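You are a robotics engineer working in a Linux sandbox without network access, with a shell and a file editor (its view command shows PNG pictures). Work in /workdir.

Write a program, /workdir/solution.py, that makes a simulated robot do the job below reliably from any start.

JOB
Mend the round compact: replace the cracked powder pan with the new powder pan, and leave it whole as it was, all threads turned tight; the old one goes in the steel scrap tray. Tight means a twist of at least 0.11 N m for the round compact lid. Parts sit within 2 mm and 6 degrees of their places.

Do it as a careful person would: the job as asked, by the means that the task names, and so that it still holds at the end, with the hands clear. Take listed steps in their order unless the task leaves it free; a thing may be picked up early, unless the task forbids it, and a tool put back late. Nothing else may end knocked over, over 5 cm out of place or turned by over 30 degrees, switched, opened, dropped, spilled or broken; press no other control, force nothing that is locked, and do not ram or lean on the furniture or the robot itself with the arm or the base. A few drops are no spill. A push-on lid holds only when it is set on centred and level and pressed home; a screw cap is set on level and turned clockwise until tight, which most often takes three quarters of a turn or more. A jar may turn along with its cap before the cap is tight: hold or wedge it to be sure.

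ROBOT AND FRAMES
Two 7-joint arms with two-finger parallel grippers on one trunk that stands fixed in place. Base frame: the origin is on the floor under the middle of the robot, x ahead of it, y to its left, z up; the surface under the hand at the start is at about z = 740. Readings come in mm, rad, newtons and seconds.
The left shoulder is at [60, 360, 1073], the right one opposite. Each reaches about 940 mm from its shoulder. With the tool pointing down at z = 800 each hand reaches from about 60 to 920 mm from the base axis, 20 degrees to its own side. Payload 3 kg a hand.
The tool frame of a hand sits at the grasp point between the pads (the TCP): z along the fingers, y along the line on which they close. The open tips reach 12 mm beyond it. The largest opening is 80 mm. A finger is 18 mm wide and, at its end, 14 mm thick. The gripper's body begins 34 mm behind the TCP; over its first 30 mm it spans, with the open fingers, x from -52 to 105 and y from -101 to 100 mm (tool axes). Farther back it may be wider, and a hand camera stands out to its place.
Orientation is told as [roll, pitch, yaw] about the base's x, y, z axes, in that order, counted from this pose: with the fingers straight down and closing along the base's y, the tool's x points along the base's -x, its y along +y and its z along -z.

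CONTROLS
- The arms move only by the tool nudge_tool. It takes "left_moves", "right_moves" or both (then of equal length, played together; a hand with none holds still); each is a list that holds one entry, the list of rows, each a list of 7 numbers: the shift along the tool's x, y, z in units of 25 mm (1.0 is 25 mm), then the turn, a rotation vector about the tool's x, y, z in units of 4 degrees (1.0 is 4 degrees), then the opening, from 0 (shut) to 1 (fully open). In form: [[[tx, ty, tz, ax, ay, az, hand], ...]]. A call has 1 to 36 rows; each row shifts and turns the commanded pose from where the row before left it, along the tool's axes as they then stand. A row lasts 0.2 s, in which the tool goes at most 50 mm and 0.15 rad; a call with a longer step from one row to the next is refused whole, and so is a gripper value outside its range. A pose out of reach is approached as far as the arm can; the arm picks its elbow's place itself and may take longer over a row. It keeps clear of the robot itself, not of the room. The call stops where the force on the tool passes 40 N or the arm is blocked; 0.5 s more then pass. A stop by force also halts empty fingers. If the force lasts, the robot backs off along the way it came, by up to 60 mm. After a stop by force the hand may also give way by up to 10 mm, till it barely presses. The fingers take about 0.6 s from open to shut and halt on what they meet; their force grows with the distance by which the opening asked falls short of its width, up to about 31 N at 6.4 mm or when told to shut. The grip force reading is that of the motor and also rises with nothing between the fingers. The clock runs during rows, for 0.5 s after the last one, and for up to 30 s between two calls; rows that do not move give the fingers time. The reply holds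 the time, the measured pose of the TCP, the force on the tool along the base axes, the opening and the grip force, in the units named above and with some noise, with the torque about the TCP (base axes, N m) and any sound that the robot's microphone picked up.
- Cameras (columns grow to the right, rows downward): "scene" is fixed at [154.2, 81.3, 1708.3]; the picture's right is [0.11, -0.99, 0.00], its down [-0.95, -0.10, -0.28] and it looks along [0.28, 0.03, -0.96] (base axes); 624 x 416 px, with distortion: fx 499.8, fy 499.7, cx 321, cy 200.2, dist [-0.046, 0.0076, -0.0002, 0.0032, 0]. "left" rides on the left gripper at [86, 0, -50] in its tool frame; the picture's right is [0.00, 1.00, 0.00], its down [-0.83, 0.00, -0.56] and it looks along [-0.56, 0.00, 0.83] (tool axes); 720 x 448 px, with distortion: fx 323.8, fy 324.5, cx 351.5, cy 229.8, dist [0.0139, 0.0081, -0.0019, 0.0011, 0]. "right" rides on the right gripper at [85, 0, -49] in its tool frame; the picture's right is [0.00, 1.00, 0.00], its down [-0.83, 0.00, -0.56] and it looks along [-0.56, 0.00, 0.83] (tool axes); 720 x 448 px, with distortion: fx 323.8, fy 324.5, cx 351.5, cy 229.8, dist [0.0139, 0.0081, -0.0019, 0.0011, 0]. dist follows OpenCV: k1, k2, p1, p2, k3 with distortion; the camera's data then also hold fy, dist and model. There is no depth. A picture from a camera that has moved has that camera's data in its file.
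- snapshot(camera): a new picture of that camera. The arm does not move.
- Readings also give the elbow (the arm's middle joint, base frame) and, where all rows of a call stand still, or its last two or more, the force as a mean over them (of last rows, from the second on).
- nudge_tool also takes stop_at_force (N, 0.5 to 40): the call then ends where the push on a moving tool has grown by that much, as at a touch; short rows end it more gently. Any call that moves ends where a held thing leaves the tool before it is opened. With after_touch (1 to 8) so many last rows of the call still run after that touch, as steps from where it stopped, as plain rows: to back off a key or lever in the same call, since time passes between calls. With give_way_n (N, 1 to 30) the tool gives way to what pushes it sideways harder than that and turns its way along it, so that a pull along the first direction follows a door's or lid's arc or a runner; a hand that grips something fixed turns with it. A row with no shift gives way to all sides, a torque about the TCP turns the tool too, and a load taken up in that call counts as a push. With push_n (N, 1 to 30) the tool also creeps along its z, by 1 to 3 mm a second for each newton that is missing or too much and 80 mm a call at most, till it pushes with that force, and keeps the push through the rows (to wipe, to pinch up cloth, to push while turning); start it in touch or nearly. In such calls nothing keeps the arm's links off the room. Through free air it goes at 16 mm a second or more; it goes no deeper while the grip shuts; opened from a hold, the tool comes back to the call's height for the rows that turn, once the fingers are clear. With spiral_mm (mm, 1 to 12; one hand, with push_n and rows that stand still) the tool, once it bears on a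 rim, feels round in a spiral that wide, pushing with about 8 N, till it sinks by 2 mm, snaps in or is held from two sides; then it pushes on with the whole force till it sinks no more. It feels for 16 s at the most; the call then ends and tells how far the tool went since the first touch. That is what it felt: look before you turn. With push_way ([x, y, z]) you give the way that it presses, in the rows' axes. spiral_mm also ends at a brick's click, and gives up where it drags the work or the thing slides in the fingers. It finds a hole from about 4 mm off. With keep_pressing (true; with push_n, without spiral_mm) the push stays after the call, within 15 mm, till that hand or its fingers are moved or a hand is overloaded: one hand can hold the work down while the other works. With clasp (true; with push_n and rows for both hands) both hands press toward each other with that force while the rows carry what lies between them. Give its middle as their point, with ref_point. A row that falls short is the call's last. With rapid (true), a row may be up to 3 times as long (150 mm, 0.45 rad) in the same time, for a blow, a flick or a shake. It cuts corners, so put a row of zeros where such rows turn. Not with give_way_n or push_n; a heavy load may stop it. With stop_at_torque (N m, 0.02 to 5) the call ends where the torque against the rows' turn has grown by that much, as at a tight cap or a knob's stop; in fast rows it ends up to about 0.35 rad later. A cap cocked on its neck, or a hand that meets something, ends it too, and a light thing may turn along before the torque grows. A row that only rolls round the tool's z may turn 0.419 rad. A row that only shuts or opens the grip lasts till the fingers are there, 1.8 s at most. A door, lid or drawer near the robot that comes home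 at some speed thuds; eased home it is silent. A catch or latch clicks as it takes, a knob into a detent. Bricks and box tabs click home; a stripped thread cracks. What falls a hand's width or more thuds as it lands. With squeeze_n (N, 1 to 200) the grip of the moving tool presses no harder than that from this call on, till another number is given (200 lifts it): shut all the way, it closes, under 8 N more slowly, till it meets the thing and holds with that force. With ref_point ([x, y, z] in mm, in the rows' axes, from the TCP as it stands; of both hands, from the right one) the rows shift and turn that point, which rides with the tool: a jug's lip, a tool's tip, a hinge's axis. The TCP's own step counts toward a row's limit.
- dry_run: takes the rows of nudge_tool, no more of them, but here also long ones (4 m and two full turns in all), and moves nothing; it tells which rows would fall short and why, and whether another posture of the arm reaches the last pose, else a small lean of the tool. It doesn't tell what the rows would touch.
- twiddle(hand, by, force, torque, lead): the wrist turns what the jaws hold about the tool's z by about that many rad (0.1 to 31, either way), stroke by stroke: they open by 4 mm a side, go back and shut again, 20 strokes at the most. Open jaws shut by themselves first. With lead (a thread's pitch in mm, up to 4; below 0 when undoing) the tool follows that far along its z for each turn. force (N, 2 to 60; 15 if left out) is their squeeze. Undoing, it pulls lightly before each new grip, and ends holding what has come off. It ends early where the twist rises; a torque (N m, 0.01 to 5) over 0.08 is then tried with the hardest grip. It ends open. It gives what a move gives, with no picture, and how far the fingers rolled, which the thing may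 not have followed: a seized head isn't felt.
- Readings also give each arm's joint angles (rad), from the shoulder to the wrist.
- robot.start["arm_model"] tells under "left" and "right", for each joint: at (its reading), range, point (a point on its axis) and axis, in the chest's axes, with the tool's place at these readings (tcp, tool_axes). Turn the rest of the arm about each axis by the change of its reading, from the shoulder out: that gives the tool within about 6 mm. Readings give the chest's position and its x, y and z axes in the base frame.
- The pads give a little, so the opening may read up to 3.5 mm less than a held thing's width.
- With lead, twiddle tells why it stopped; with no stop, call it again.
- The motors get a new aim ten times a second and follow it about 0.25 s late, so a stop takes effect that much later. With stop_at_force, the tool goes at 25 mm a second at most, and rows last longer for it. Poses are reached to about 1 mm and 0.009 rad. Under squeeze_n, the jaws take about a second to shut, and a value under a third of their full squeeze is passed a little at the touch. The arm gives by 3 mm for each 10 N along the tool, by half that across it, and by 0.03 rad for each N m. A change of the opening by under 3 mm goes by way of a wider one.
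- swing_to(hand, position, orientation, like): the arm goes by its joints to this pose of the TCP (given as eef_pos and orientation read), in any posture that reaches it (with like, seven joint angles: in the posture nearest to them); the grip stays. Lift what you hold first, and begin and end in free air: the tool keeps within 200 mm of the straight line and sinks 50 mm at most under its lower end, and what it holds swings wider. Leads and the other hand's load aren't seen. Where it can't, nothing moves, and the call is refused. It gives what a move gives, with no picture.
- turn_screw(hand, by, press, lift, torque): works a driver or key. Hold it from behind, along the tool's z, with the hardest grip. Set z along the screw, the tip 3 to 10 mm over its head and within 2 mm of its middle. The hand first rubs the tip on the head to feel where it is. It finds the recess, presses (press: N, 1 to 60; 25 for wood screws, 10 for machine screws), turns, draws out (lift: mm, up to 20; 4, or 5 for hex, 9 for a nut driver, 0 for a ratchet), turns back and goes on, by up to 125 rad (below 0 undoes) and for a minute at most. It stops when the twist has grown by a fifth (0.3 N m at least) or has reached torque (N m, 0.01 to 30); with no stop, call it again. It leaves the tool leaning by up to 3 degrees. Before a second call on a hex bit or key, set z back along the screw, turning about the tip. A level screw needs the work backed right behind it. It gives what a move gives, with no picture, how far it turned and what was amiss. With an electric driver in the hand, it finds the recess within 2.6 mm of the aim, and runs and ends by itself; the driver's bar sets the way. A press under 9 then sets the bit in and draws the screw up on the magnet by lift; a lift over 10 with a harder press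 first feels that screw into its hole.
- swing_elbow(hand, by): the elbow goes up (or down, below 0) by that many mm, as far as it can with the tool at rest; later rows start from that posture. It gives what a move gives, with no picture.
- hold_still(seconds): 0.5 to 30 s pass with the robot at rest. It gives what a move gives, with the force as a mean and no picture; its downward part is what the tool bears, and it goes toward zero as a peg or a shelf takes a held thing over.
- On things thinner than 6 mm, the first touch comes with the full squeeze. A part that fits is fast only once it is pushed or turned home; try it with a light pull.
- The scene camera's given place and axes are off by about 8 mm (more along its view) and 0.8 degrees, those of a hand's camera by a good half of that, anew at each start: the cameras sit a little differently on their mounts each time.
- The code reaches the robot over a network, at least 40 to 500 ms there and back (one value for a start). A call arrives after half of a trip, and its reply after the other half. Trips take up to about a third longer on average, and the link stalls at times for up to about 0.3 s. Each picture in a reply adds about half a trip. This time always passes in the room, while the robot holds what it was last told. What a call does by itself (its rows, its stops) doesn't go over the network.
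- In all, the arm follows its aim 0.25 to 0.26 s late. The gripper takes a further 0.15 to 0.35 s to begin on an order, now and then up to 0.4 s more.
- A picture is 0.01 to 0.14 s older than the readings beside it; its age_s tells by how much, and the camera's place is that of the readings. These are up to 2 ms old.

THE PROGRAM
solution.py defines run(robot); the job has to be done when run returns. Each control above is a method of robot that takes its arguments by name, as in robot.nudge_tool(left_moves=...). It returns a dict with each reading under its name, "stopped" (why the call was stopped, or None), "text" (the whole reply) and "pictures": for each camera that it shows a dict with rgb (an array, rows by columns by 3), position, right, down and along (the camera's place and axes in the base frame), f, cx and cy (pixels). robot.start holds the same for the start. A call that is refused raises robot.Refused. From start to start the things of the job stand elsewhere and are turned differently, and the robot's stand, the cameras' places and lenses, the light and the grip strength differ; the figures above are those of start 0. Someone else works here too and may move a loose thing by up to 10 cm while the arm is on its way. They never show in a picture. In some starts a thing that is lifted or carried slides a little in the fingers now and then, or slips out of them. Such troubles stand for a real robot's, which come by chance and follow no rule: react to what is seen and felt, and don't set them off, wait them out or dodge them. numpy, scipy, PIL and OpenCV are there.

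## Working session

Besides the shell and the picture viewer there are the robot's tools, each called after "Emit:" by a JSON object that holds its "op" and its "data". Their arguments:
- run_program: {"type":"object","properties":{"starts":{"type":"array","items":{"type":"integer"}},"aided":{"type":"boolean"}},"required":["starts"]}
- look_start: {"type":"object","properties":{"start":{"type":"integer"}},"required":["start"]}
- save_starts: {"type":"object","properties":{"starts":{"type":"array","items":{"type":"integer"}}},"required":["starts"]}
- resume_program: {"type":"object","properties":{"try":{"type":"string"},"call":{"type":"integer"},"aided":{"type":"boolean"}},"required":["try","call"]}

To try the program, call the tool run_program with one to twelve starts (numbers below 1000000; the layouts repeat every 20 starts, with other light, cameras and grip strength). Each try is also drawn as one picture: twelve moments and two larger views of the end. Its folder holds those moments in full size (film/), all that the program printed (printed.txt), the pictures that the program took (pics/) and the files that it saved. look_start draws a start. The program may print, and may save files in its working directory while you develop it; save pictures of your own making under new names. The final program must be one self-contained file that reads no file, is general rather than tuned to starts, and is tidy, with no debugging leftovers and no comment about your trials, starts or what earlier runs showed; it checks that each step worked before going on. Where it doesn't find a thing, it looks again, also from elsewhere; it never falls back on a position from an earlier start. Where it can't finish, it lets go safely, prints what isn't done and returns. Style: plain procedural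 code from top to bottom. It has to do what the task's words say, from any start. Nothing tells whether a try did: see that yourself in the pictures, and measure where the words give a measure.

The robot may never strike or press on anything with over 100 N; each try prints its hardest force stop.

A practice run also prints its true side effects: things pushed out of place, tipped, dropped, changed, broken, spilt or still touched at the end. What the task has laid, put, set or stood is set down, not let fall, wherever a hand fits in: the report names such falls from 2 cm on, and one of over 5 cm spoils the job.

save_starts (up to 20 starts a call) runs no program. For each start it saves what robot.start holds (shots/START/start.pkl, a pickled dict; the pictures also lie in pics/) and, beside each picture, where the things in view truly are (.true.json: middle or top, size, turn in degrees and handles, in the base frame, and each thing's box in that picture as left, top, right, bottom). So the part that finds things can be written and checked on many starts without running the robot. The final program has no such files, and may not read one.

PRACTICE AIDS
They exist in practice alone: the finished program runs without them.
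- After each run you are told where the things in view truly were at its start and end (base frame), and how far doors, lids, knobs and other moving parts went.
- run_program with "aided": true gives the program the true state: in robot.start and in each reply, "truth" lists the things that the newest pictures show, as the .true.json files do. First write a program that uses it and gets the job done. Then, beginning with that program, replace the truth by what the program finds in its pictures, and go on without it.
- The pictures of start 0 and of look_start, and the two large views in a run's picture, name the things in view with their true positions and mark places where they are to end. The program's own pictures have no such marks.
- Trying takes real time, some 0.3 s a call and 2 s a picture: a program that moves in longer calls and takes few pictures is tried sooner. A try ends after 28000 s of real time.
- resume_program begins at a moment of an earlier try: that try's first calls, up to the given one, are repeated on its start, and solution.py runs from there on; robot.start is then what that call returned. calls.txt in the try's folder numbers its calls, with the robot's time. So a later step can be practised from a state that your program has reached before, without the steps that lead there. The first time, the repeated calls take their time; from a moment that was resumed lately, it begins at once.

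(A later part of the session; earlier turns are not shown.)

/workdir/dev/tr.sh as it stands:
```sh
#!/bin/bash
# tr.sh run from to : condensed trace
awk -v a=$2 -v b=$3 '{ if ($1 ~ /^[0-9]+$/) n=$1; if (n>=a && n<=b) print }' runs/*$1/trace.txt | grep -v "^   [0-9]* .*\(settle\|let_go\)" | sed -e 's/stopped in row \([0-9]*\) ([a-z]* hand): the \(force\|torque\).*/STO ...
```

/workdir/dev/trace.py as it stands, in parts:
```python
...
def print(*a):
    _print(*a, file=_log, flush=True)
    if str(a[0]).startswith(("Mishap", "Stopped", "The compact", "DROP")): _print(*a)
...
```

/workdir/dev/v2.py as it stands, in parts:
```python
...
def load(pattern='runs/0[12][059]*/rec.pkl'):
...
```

View /workdir/pics/v.png

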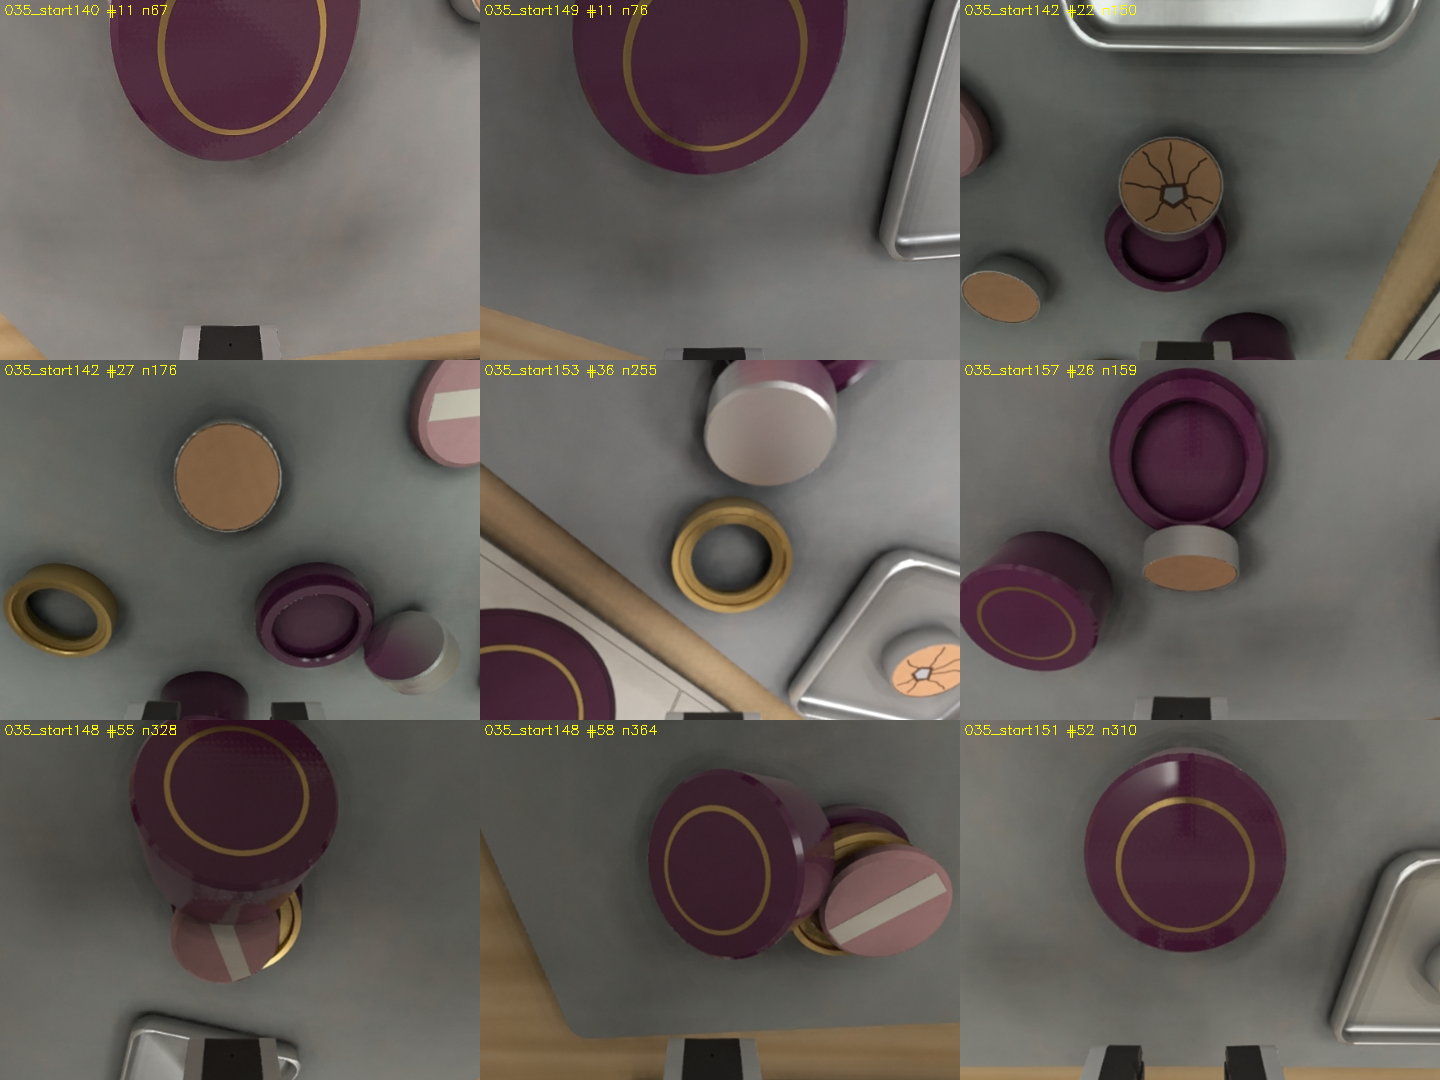

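```bash
cd /workdir; bash dev/tr.sh 035_start140 66 76 | cut -c1-130; echo; bash dev/tr.sh 035_start142 148 172 | cut -c1-130 | grep -v "find>travel\|find_tray"; echo; bash dev/tr.sh 035_start151 278 345 | cut -c1-130 | grep -v "find>travel\|find_tray"
```

```text
   66 find>travel>fly 135.6 [467.5, -7.2, 838.0] -15 F [-1.2, -0.2, -0.4] T -0.02 w 0.0 15.4
      truth round compact lid [393.0, 12.0, 789.0] tilt 19
DROP lid [393.0, 12.0, 789.0] tilt 19 call 67
   67 find>look picture 11
      note lid [397.2  13.6 765. ] err [4.2 1.6 4. ]
   68 unscrew>stand_on_lid>fly 137.4 [397.0, 11.0, 835.9] -15 F [0.4, 0.5, 0.0] T 0.0 w 0.0 15.7
   69 unscrew>stand_on_lid>feel_top>travel>fly 145.2 [396.6, 15.2, 837.3] 165 F [0.4, 0.0, -0.8] T 0.01 w 26.0 0.0
   70 unscrew>stand_on_lid>feel_top>travel>fly 148.9 [396.4, 15.7, 837.1] 120 F [0.3, 0.4, 0.4] T 0.03 w 26.0 0.0
   71 unscrew>stand_on_lid>feel_top>sink>shift 150.8 [396.3, 13.3, 824.5] 120 F [0.2, -0.5, 1.9] T 0.02 w 26.0 0.2 STOP7
Mishap: something is in the hand's way.
   72 recover>fly 152.1 [397.4, 13.7, 836.4] 120 F [-0.4, 0.3, 0.6] T 0.0 w 26.0 0.0
   73 find>travel>fly 159.9 [426.9, 32.2, 836.7] -67 F [0.0, -1.1, 0.2] T 0.01 w 26.0 0.1
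   74 find>travel>fly 165.5 [444.3, 42.1, 836.6] 30 F [0.0, 0.0, 0.0] T 0.01 w 26.0 0.2
   75 find>look picture 12
      note lid [399.2  16.1 766.2] err [6.2 4.1 5.2]
   76 unscrew>stand_on_lid>fly 167.3 [399.1, 16.4, 836.3] 30 F [-0.2, 0.0, -0.1] T -0.02 w 26.0 0.0

   150 scrap>find>look picture 22
      note cracked pan [538.1  79.  764.2] err [ 0.1  3.  16.2]
   151 scrap>pick>travel>fly 276.9 [536.9, 79.7, 836.8] -60 F [-0.5, 0.9, -0.4] T 0.01 w 56.3 0.1
   155 scrap>pick>sink>shift 283.9 [538.1, 79.6, 781.8] -60 F [-0.2, -0.5, -0.5] T -0.02 w 56.3 0.0
   158 scrap>pick>stay 287.0 [541.0, 79.2, 790.1] -60 F [3.0, 2.7, 12.9] T 0.03 w 12.1 39.4
Mishap: the fingers closed to 12 mm, which isn't the cracked pan.
   164 recover>fly 295.1 [538.6, 79.2, 835.6] -60 F [0.1, 0.6, -0.1] T -0.01 w 28.1 0.0
      truth round compact base [522.0, 30.0, 760.0] tilt 0
      truth cracked powder pan [544.0, 71.0, 772.0] tilt 90
   170 scrap>find>look picture 24
   172 scrap>find>look picture 25

   278 close>seat>pick>stay 511.9 [412.2, -125.6, 776.2] -15 F [0.3, 0.6, 0.5] T 0.02 w 58.2 38.1
   279 close>seat>pick>fly 513.7 [412.1, -126.3, 822.9] -15 F [-0.2, -0.3, 0.0] T -0.01 w 58.2 38.2
      truth round compact lid [439.0, -53.0, 808.0] tilt 1
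DROP lid [439.0, -53.0, 808.0] tilt 1 call 282
      in hand lid [0. 0. 7.] tilt 1
   282 close>seat>find>look picture 49
      note puff [391.  -27.5 779.1] err [-0.  -0.5  0.1]
   283 close>seat>carry>travel>fly 520.1 [391.0, -28.1, 822.9] -15 F [0.7, -0.1, 0.0] T 0.02 w 57.9 37.5
   284 close>seat>sink>shift 521.3 [391.7, -27.6, 817.8] -15 F [0.1, 0.2, -0.1] T 0.01 w 57.9 37.8
   285 close>seat>touch>shift 525.8 [391.6, -27.1, 798.5] -15 F [0.1, -0.2, -0.1] T 0.0 w 57.9 37.9 STOP18
   286 close>seat>press>stay 527.6 [391.7, -27.3, 798.4] -15 F [-1.5, 1.2, 5.6] T 0.01 w 57.9 38.6
   287 close>seat>ease>shift 528.6 [390.9, -26.8, 798.6] -15 F [0.6, -0.1, 0.0] T -0.04 w 57.9 38.1
Mishap: the lid stands 6.5 mm too high.
   288 recover>park>set_down>carry>travel>fly 530.0 [391.0, -27.6, 822.6] -15 F [0.2, -0.9, -0.4] T 0.01 w 57.9 38.3
   289 recover>park>set_down>carry>travel>fly 532.6 [492.7, -36.1, 821.9] 0 F [-0.1, 0.1, -0.6] T 0.01 w 57.9 38.5
   290 recover>park>set_down>shift 535.5 [492.5, -37.4, 798.7] 0 F [0.7, 0.2, 0.1] T -0.01 w 57.9 38.4 STOP10
      truth round compact base [492.0, -38.0, 760.0] tilt 0
      truth new powder pan [492.0, -38.0, 770.0] tilt 0
      truth round compact lid [492.0, -38.0, 784.0] tilt 0
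   295 recover>park>set_down>release>look picture 50
   296 recover>park>set_down>release>fly 543.0 [492.9, -37.4, 837.1] 0 F [-0.2, 0.2, 0.3] T 0.0 w 74.6 0.1
   297 recover>fly 544.4 [492.9, -37.7, 837.0] 0 F [-0.6, -0.3, -0.3] T -0.02 w 74.6 0.1
   299 close>find>look picture 51
      note lid [492.1 -37.9 767.8] err [ 0.1  0.1 -0.2]
   300 close>unscrew>stand_on_lid>fly 547.9 [491.5, -37.6, 837.6] 0 F [0.0, 0.1, -0.9] T 0.03 w 74.6 0.0
   301 close>unscrew>stand_on_lid>feel_top>travel>fly 555.9 [491.5, -38.4, 837.5] -177 F [0.0, -0.2, 0.0] T -0.02 w 26.0 0.0
   302 close>unscrew>stand_on_lid>feel_top>travel>fly 560.4 [491.3, -38.1, 837.3] 119 F [-0.5, 0.1, -1.0] T 0.01 w 26.0 0.0
   303 close>unscrew>stand_on_lid>feel_top>sink>shift 562.6 [492.6, -38.6, 818.1] 119 F [-0.4, 0.1, -0.2] T 0.01 w 26.0 0.0
   305 close>unscrew>stand_on_lid>feel_top>touch>shift 565.8 [492.3, -38.4, 812.4] 119 F [0.7, 0.0, 0.3] T 0.01 w 25.6 0.1 STOP7
   306 close>unscrew>roll 571.0 [494.4, -39.2, 811.8] 59 F [-1.0, 2.2, 14.3] T -0.01 w 26.0 0.7
   307 close>unscrew>ease>shift 572.2 [494.0, -39.0, 812.0] 59 F [3.4, -0.5, 6.0] T -0.01 w 26.0 0.3
      truth round compact base [496.0, -38.0, 760.0] tilt 0
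      truth new powder pan [496.0, -37.0, 770.0] tilt 0
      truth round compact lid [496.0, -38.0, 784.0] tilt 0
   310 close>unscrew>find>look picture 52
      note lid [495.8 -37.9 767.8] err [-0.2  0.1 -0.2]
   311 close>unscrew>stand_on_lid>fly 579.3 [496.3, -38.8, 836.3] 0 F [0.7, -0.2, -0.4] T -0.01 w 25.9 0.1
   312 close>unscrew>stand_on_lid>feel_top>travel>fly 587.3 [495.7, -38.2, 836.7] -178 F [0.2, -0.1, 0.0] T 0.03 w 25.9 0.0
   313 close>unscrew>stand_on_lid>feel_top>travel>fly 591.7 [496.0, -38.2, 835.7] 123 F [0.3, -0.8, -0.1] T 0.01 w 25.9 0.1
   314 close>unscrew>stand_on_lid>feel_top>sink>shift 593.7 [495.6, -37.3, 818.7] 123 F [-0.6, -0.1, 0.5] T -0.06 w 25.9 0.1
   317 close>unscrew>stand_on_lid>feel_top>touch>shift 597.7 [496.6, -38.0, 812.1] 123 F [1.0, -0.5, 0.5] T -0.03 w 25.9 0.1 STOP6
   318 close>unscrew>roll 602.9 [499.1, -38.9, 811.9] 63 F [1.5, 2.3, 17.3] T -0.03 w 26.2 1.0
   319 close>unscrew>ease>shift 604.1 [498.1, -39.0, 812.1] 63 F [3.2, -0.4, 4.9] T 0.0 w 26.2 0.8
      truth round compact base [503.0, -42.0, 760.0] tilt 0
      truth new powder pan [503.0, -43.0, 770.0] tilt 0
      truth round compact lid [503.0, -42.0, 784.0] tilt 0
   322 close>unscrew>find>look picture 53
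      note lid [503.  -42.1 767.7] err [ 0.  -0.1 -0.3]
   323 close>pick>travel>fly 611.9 [502.0, -42.5, 836.0] 0 F [0.1, 0.1, -1.2] T 0.0 w 75.4 0.0
   326 close>pick>sink>shift 617.6 [503.7, -41.8, 793.3] 0 F [0.2, 0.1, -0.6] T 0.02 w 75.4 0.2
   328 close>pick>stay 620.5 [503.2, -42.6, 791.9] 0 F [-0.5, -0.3, -0.5] T 0.04 w 57.3 37.7
   329 close>pick>fly 621.9 [503.1, -42.6, 822.0] 0 F [0.7, 1.0, 0.0] T 0.0 w 57.3 37.9
   331 close>park>set_down>carry>travel>fly 626.2 [485.4, -142.0, 823.6] 15 F [-0.2, -1.2, 0.1] T -0.01 w 0.2 26.5
Mishap: the lid slipped in the fingers or out of them.
   332 recover>fly 627.5 [485.4, -142.1, 837.0] 15 F [-0.2, -0.3, 0.2] T 0.02 w 0.2 26.9
      truth round compact base [482.0, -123.0, 760.0] tilt 0
      truth new powder pan [482.0, -122.0, 770.0] tilt 0
      truth round compact lid [482.0, -123.0, 784.0] tilt 0
DROP lid [482.0, -123.0, 784.0] tilt 0 call 334
   334 close>find>look picture 54
      note lid [ 482.4 -122.9  767.6] err [ 0.4  0.1 -0.4]
   335 close>unscrew>stand_on_lid>fly 631.0 [482.3, -122.8, 837.2] 15 F [0.3, 0.2, 0.4] T 0.02 w 0.2 26.2
   336 close>unscrew>stand_on_lid>feel_top>travel>fly 639.0 [482.2, -122.3, 837.6] -161 F [1.1, -0.4, 0.3] T 0.0 w 26.0 0.1
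   337 close>unscrew>stand_on_lid>feel_top>travel>fly 644.2 [482.0, -122.1, 837.3] 118 F [-0.1, 0.0, -0.2] T -0.01 w 26.0 0.0
   338 close>unscrew>stand_on_lid>feel_top>sink>shift 646.4 [482.7, -123.2, 817.9] 118 F [0.5, 0.2, 0.4] T -0.04 w 26.0 0.1
   339 close>unscrew>stand_on_lid>feel_top>touch>shift 648.5 [482.4, -123.0, 812.1] 118 F [0.9, 0.7, 0.2] T 0.01 w 26.0 0.0 STOP7
   340 close>unscrew>roll 653.7 [485.5, -123.3, 812.0] 58 F [3.3, 2.6, 16.0] T -0.01 w 26.0 0.2
   341 close>unscrew>ease>shift 654.9 [485.1, -123.4, 812.0] 59 F [3.3, 0.3, 6.5] T -0.06 w 26.5 0.8
      truth round compact base [487.0, -125.0, 760.0] tilt 0
      truth new powder pan [487.0, -126.0, 770.0] tilt 0
      truth round compact lid [487.0, -125.0, 784.0] tilt 0
   344 close>unscrew>find>look picture 55
      note lid [ 487.  -125.5  767.7] err [ 0.  -0.5 -0.3]
   345 close>unscrew>stand_on_lid>fly 661.9 [486.8, -125.0, 836.2] 0 F [-0.3, 0.0, -0.4] T -0.02 w 25.9 0.1
```

```bash
cd /workdir; bash dev/tr.sh 035_start148 326 391 | cut -c1-130 | grep -v "find>travel\|find_tray"; echo;  bash dev/tr.sh 035_start157 158 185 | cut -c1-130 | grep -v "recover"
```

```text
      truth round compact base [649.0, -145.0, 760.0] tilt 0
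      truth new powder pan [649.0, -145.0, 770.0] tilt 0
      truth powder puff [652.0, -141.0, 786.0] tilt 9
      truth gold bezel [649.0, -145.0, 776.0] tilt 0
      truth round compact lid [670.0, -177.0, 784.0] tilt 47
DROP lid [670.0, -177.0, 784.0] tilt 47 call 328
   328 close>find>look picture 55
      note lid [ 672.9 -182.7  767.8] err [ 2.9 -5.7 22.9]
   329 close>unscrew>stand_on_lid>fly 582.0 [674.0, -183.3, 837.0] 120 F [-0.1, -0.3, -0.1] T -0.02 w 0.2 25.5
   330 close>unscrew>stand_on_lid>feel_top>travel>fly 590.0 [672.7, -182.3, 837.9] -60 F [0.1, 0.4, -0.3] T -0.02 w 26.2 0.0
   331 close>unscrew>stand_on_lid>feel_top>travel>fly 592.4 [673.2, -182.7, 837.5] -75 F [0.0, 0.3, 1.0] T -0.05 w 26.2 0.0
   332 close>unscrew>stand_on_lid>feel_top>sink>shift 594.6 [673.2, -183.6, 823.3] -75 F [-0.3, -0.6, 0.6] T 0.01 w 26.2 0.0 STOP7
Mishap: something is in the hand's way.
   333 recover>fly 596.0 [672.8, -181.5, 837.6] -75 F [0.4, 0.7, 0.7] T 0.03 w 26.2 0.1
   335 close>find>look picture 56
   336 close>pick>feel_top>travel>fly 603.2 [667.1, -174.5, 837.4] 0 F [0.2, -0.4, 0.3] T -0.01 w 26.2 0.0
   337 close>pick>feel_top>sink>shift 604.2 [667.1, -174.6, 837.5] 0 F [0.6, 0.0, 0.7] T 0.01 w 26.2 0.1
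   338 close>pick>feel_top>touch>shift 608.0 [668.0, -174.5, 822.1] 0 F [0.4, -1.2, 0.8] T 0.02 w 26.2 0.3 STOP15
   339 close>pick>fly 609.4 [667.5, -175.2, 837.3] 0 F [0.0, 0.1, 0.7] T 0.0 w 26.2 0.0
   340 close>pick>travel>fly 611.2 [667.5, -175.0, 837.1] 0 F [-0.4, 0.2, -0.2] T -0.02 w 80.0 0.1
   341 close>pick>shift 617.9 [667.8, -174.7, 805.5] 0 F [0.4, 0.8, 0.9] T 0.01 w 80.0 0.2 STOP30
   342 close>pick>stay 620.1 [672.5, -170.1, 824.1] 1 F [-0.3, 5.9, 31.5] T 0.18 w 5.2 32.8
Mishap: the fingers closed to 5 mm, which isn't the lid.
   348 recover>fly 628.3 [671.9, -170.9, 836.7] 1 F [0.9, -0.3, 0.1] T 0.02 w 26.1 0.1
      truth round compact base [650.0, -142.0, 760.0] tilt 0
      truth new powder pan [650.0, -142.0, 770.0] tilt 0
      truth powder puff [649.0, -136.0, 786.0] tilt 11
      truth gold bezel [650.0, -142.0, 776.0] tilt 0
      truth round compact lid [667.0, -179.0, 783.0] tilt 41
   350 close>find>look picture 57
   351 close>pick>feel_top>travel>fly 637.2 [667.2, -173.2, 836.3] 120 F [-0.1, 0.6, 1.0] T 0.01 w 26.1 0.1
   352 close>pick>feel_top>sink>shift 638.2 [665.6, -171.9, 836.2] 120 F [-1.1, 1.0, 0.0] T 0.02 w 26.1 0.1
   354 close>pick>feel_top>touch>shift 642.8 [664.4, -173.0, 823.7] 120 F [0.5, -0.8, 0.8] T 0.02 w 26.1 0.4 STOP14
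   355 close>pick>fly 644.1 [663.5, -173.0, 838.4] 120 F [0.2, 0.4, 0.2] T -0.02 w 26.1 0.1
   356 close>pick>travel>fly 646.1 [665.4, -172.3, 839.3] 120 F [0.2, 0.5, 0.1] T 0.0 w 80.0 0.1
   357 close>pick>shift 653.4 [666.6, -172.1, 798.9] 120 F [0.3, 0.6, 0.4] T -0.01 w 80.0 0.0
   358 close>pick>stay 655.3 [666.3, -172.2, 799.0] 120 F [0.2, 0.0, 0.5] T -0.03 w 56.6 32.8
   359 close>pick>fly 657.1 [666.2, -172.3, 843.8] 120 F [0.3, -0.4, -0.4] T 0.03 w 56.6 32.9
   361 close>park>set_down>carry>travel>fly 662.4 [628.7, -196.4, 846.3] 67 F [-0.1, 0.1, -0.6] T -0.01 w 0.0 23.5
Mishap: the lid slipped in the fingers or out of them.
   362 recover>fly 663.8 [628.3, -196.1, 846.2] 67 F [0.2, -0.2, 0.3] T 0.03 w 0.0 23.6
      truth powder puff [649.0, -135.0, 786.0] tilt 12
      truth round compact lid [637.0, -187.0, 782.0] tilt 35
DROP lid [637.0, -187.0, 782.0] tilt 35 call 364
   364 close>find>look picture 58
   366 close>find>look picture 59
   367 close>pick>feel_top>travel>fly 673.4 [635.9, -186.7, 836.3] 0 F [1.0, 0.6, 0.4] T 0.01 w 25.8 0.1
   368 close>pick>feel_top>sink>shift 674.4 [634.7, -187.9, 836.0] 0 F [0.9, -0.1, 0.3] T 0.04 w 25.8 0.1
   369 close>pick>feel_top>touch>shift 678.0 [635.1, -188.0, 823.2] 0 F [-0.8, 0.3, 1.3] T 0.02 w 25.8 0.1 STOP14
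   370 close>pick>fly 679.3 [634.3, -188.8, 837.5] 0 F [-0.8, 0.1, -0.6] T 0.03 w 25.8 0.2
   371 close>pick>travel>fly 681.2 [635.8, -186.3, 837.4] 0 F [0.3, 0.2, 0.1] T 0.01 w 80.0 0.1
   375 close>pick>shift 690.9 [636.0, -187.7, 804.7] 0 F [0.5, -0.1, 0.3] T 0.0 w 80.0 0.0 STOP30
   376 close>pick>stay 693.5 [637.4, -181.6, 812.5] 1 F [0.4, 10.4, 12.6] T 0.03 w 0.0 22.0
Mishap: the fingers closed to 0 mm, which isn't the lid.
   382 recover>fly 701.4 [636.1, -188.0, 832.4] 0 F [0.3, 1.0, 0.6] T 0.02 w 26.0 0.0
      truth round compact base [650.0, -137.0, 760.0] tilt 0
      truth new powder pan [649.0, -137.0, 770.0] tilt 0
      truth powder puff [649.0, -130.0, 786.0] tilt 12
      truth gold bezel [650.0, -137.0, 776.0] tilt 0
      truth round compact lid [638.0, -193.0, 776.0] tilt 17
   385 close>find>look picture 60
      note lid [ 638.8 -197.5  752.1] err [ 0.8 -4.5  3.1]
   386 close>pick>travel>fly 706.5 [638.6, -194.8, 836.9] 15 F [-0.2, -0.1, 0.2] T 0.0 w 75.0 0.0
   390 close>pick>sink>shift 713.5 [639.2, -197.7, 794.3] 15 F [0.6, 0.0, -0.3] T -0.01 w 74.9 0.0 STOP17
Mishap: something is in the hand's way.
   391 recover>fly 714.9 [638.7, -198.1, 836.6] 15 F [-0.4, 0.1, -1.0] T -0.02 w 75.0 0.1
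Stopped: something is in the hand's way. Not done: screw the lid tight, see that the cracked pan is still in the tray.

   158 find>travel>fly 351.0 [431.0, -1.6, 836.9] -30 F [0.0, 0.2, -0.3] T 0.02 w 0.0 15.2
      truth new powder pan [413.0, 10.0, 768.0] tilt 36
DROP new pan [413.0, 10.0, 768.0] tilt 36 call 159
   159 find>look picture 26
   160 find>travel>fly 355.2 [430.9, -1.9, 951.9] -30 F [0.2, -1.3, 0.2] T 0.0 w 0.0 15.6
   161 find>travel>fly 358.0 [383.0, 26.2, 952.2] 0 F [0.4, 0.1, 0.1] T 0.01 w 0.0 14.8
   162 find>look picture 27
   163 find>travel>fly 364.9 [540.0, 175.6, 952.0] 30 F [-0.4, -0.1, 0.2] T -0.03 w 0.0 15.6
   164 find>travel>fly 367.4 [541.1, 172.9, 837.0] 30 F [-0.5, -0.8, 0.1] T -0.04 w 0.0 15.7
   165 find>look picture 28
   166 find>travel>fly 376.7 [473.7, 125.3, 836.1] -135 F [0.4, -1.0, -0.5] T 0.03 w 0.0 15.7
   167 find>travel>fly 377.9 [473.9, 125.3, 836.2] -135 F [-0.3, -0.1, 0.9] T -0.03 w 0.0 15.7
   168 find>look picture 29
   169 find>travel>fly 380.5 [473.6, 123.9, 837.7] -135 F [0.0, 1.0, -0.6] T -0.02 w 0.0 15.1
   170 find>look picture 30
   171 find>travel>fly 383.3 [472.9, 122.9, 836.6] -135 F [-0.4, 0.4, 0.2] T 0.0 w 0.0 15.3
   172 find>look picture 31
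   173 find>travel>fly 386.0 [476.2, 123.6, 837.9] -135 F [1.0, 0.0, 0.1] T 0.02 w 0.0 15.5
   174 find>look picture 32
   175 find>travel>fly 388.7 [472.4, 123.5, 836.9] -135 F [-0.2, -0.8, -0.1] T -0.02 w 0.0 15.8
   176 find>look picture 33
   177 find>travel>fly 391.5 [473.6, 123.7, 836.6] -135 F [0.4, -0.1, 0.3] T 0.01 w 0.0 15.3
   178 find>look picture 34
Mishap: the new pan wasn't found.
   184 find>travel>fly 401.8 [474.6, 124.4, 837.8] -135 F [-0.8, 0.3, 0.5] T -0.01 w 25.8 0.0
   185 find>look picture 35
```

```bash
cd /workdir; python3 - <<'EOF'
import pickle
R=pickle.load(open('runs/035_start151/rec.pkl','rb'))
for i in range(48,72):
    r=R[i]; T=r['truth']; b,l=T['round compact base'],T['round compact lid']
    print(i,r['n'],r['tag'][-26:],b['centre'],b['yaw'],b['tilt'],'|',l['centre'],l['yaw'],l['tilt'],'rel',(l['yaw']-b['yaw'])%360)
R=pickle.load(open('runs/034_start112/rec.pkl','rb'))
for i,r in enumerate(R):
    if 'unscrew' in r['tag'] or r['tag'].startswith('close>sits') or r['tag'].startswith('close>put_in>sits'):
        T=r['truth']; b,l=T['round compact base'],T['round compact lid']
        print(i,r['n'],r['tag'][-26:],b['centre'],b['yaw'],b['tilt'],'|',l['centre'],l['yaw'],l['tilt'],'rel',(l['yaw']-b['yaw'])%360)
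EOF
grep "^   30[67] \|^   318 " runs/035_start151/trace.txt | cut -c1-250; grep "unscrew>roll\|unscrew>ease" runs/034_start112/trace.txt | cut -c1-200
```

```text
48 274 lose>put_in>seat>find>look [392.0, -27.0, 760.0] -55.0 0 | [412.0, -125.0, 768.0] 164.0 0 rel 219.0
49 282 lose>put_in>seat>find>look [392.0, -27.0, 760.0] -55.0 0 | [439.0, -53.0, 808.0] 164.0 1 rel 219.0
50 295 park>set_down>release>look [492.0, -38.0, 760.0] -40.0 0 | [492.0, -38.0, 784.0] 180.0 0 rel 220.0
51 299 >put_in>take_off>find>look [492.0, -38.0, 760.0] -40.0 0 | [492.0, -38.0, 784.0] 180.0 0 rel 220.0
52 310 take_off>unscrew>find>look [496.0, -38.0, 760.0] -129.0 0 | [496.0, -38.0, 784.0] 92.0 0 rel 221.0
53 322 take_off>unscrew>find>look [503.0, -42.0, 760.0] 57.0 0 | [503.0, -42.0, 784.0] -82.0 0 rel 221.0
54 334 >put_in>take_off>find>look [482.0, -123.0, 760.0] 71.0 0 | [482.0, -123.0, 784.0] -68.0 0 rel 221.0
55 344 take_off>unscrew>find>look [487.0, -125.0, 760.0] -83.0 0 | [487.0, -125.0, 784.0] 138.0 0 rel 221.0
56 357 take_off>unscrew>find>look [492.0, -131.0, 760.0] 78.0 0 | [492.0, -131.0, 784.0] -61.0 0 rel 221.0
57 369 park>set_down>release>look [438.0, -218.0, 760.0] 79.0 0 | [438.0, -218.0, 784.0] -60.0 0 rel 221.0
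58 372 >put_in>take_off>find>look [438.0, -218.0, 760.0] 79.0 0 | [438.0, -218.0, 784.0] -60.0 0 rel 221.0
59 382 take_off>unscrew>find>look [441.0, -232.0, 760.0] -144.0 0 | [441.0, -232.0, 784.0] 77.0 0 rel 221.0
60 392 take_off>unscrew>find>look [432.0, -249.0, 760.0] -59.0 0 | [432.0, -249.0, 784.0] 162.0 0 rel 221.0
61 404 park>set_down>release>look [532.0, -180.0, 760.0] -59.0 0 | [532.0, -180.0, 784.0] 162.0 0 rel 221.0
62 407 >put_in>take_off>find>look [532.0, -180.0, 760.0] -59.0 0 | [532.0, -180.0, 784.0] 162.0 0 rel 221.0
63 417 take_off>unscrew>find>look [535.0, -196.0, 760.0] 56.0 0 | [535.0, -196.0, 784.0] -83.0 0 rel 221.0
64 427 take_off>unscrew>find>look [538.0, -204.0, 760.0] -149.0 0 | [538.0, -204.0, 784.0] 72.0 0 rel 221.0
65 439 park>set_down>release>look [590.0, -94.0, 760.0] -149.0 0 | [590.0, -94.0, 784.0] 72.0 0 rel 221.0
66 442 >put_in>take_off>find>look [590.0, -94.0, 760.0] -149.0 0 | [590.0, -94.0, 784.0] 72.0 0 rel 221.0
67 452 take_off>unscrew>find>look [598.0, -96.0, 760.0] 48.0 0 | [598.0, -96.0, 784.0] -91.0 0 rel 221.0
68 462 take_off>unscrew>find>look [602.0, -98.0, 760.0] -93.0 0 | [602.0, -98.0, 784.0] 128.0 0 rel 221.0
69 479 park>set_down>release>look [425.0, -114.0, 760.0] -93.0 0 | [425.0, -114.0, 784.0] 128.0 0 rel 221.0
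70 482 >put_in>take_off>find>look [425.0, -114.0, 760.0] -93.0 0 | [425.0, -114.0, 784.0] 128.0 0 rel 221.0
71 498 take_off>unscrew>find>look [424.0, -121.0, 760.0] 64.0 0 | [424.0, -121.0, 784.0] -75.0 0 rel 221.0
9 42 take_off>unscrew>find>look [361.0, 5.0, 760.0] -51.0 0 | [361.0, 5.0, 782.0] -114.0 0 rel 297.0
10 52 take_off>unscrew>find>look [362.0, 4.0, 760.0] -49.0 0 | [362.0, 4.0, 784.0] -176.0 0 rel 233.0
42 256 ut_in>sits_right>find>look [362.0, 2.0, 760.0] -48.0 0 | [462.0, -17.0, 768.0] -175.0 0 rel 233.0
46 286 ut_in>sits_right>find>look [362.0, 1.0, 760.0] -48.0 0 | [362.0, 1.0, 784.0] -175.0 0 rel 233.0
47 296 close>sits_right>find>look [363.0, 0.0, 760.0] -49.0 0 | [363.0, 0.0, 782.0] -24.0 0 rel 25.0
48 308 close>sits_right>find>look [365.0, -1.0, 760.0] -50.0 0 | [365.0, -1.0, 781.0] 126.0 0 rel 176.0
   306 close>put_in>take_off>unscrew>roll 571.0 [494.4, -39.2, 811.8] 59 F [-1.0, 2.2, 14.3] T -0.01 w 26.0 0.7
   307 close>put_in>take_off>unscrew>ease>shift 572.2 [494.0, -39.0, 812.0] 59 F [3.4, -0.5, 6.0] T -0.01 w 26.0 0.3
   318 close>put_in>take_off>unscrew>roll 602.9 [499.1, -38.9, 811.9] 63 F [1.5, 2.3, 17.3] T -0.03 w 26.2 1.0
   37 take_off>unscrew>roll 74.5 [360.7, 4.7, 808.0] 145 F [-3.4, 4.7, 26.2] T 0.0 w 26.1 0.1
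   38 take_off>unscrew>roll 78.8 [362.2, 4.5, 810.1] 49 F [1.8, 1.4, 14.7] T 0.05 w 26.1 0.1
   39 take_off>unscrew>ease>shift 79.8 [361.0, 5.5, 810.6] 49 F [1.7, -1.7, 5.2] T 0.03 w 25.8 0.0
   48 take_off>unscrew>roll 106.7 [362.2, 2.5, 811.8] 53 F [-0.5, -0.1, 15.2] T 0.01 w 26.3 0.4
   49 take_off>unscrew>ease>shift 107.6 [362.0, 3.6, 812.3] 53 F [0.7, -0.8, 5.2] T 0.0 w 26.4 0.1
```

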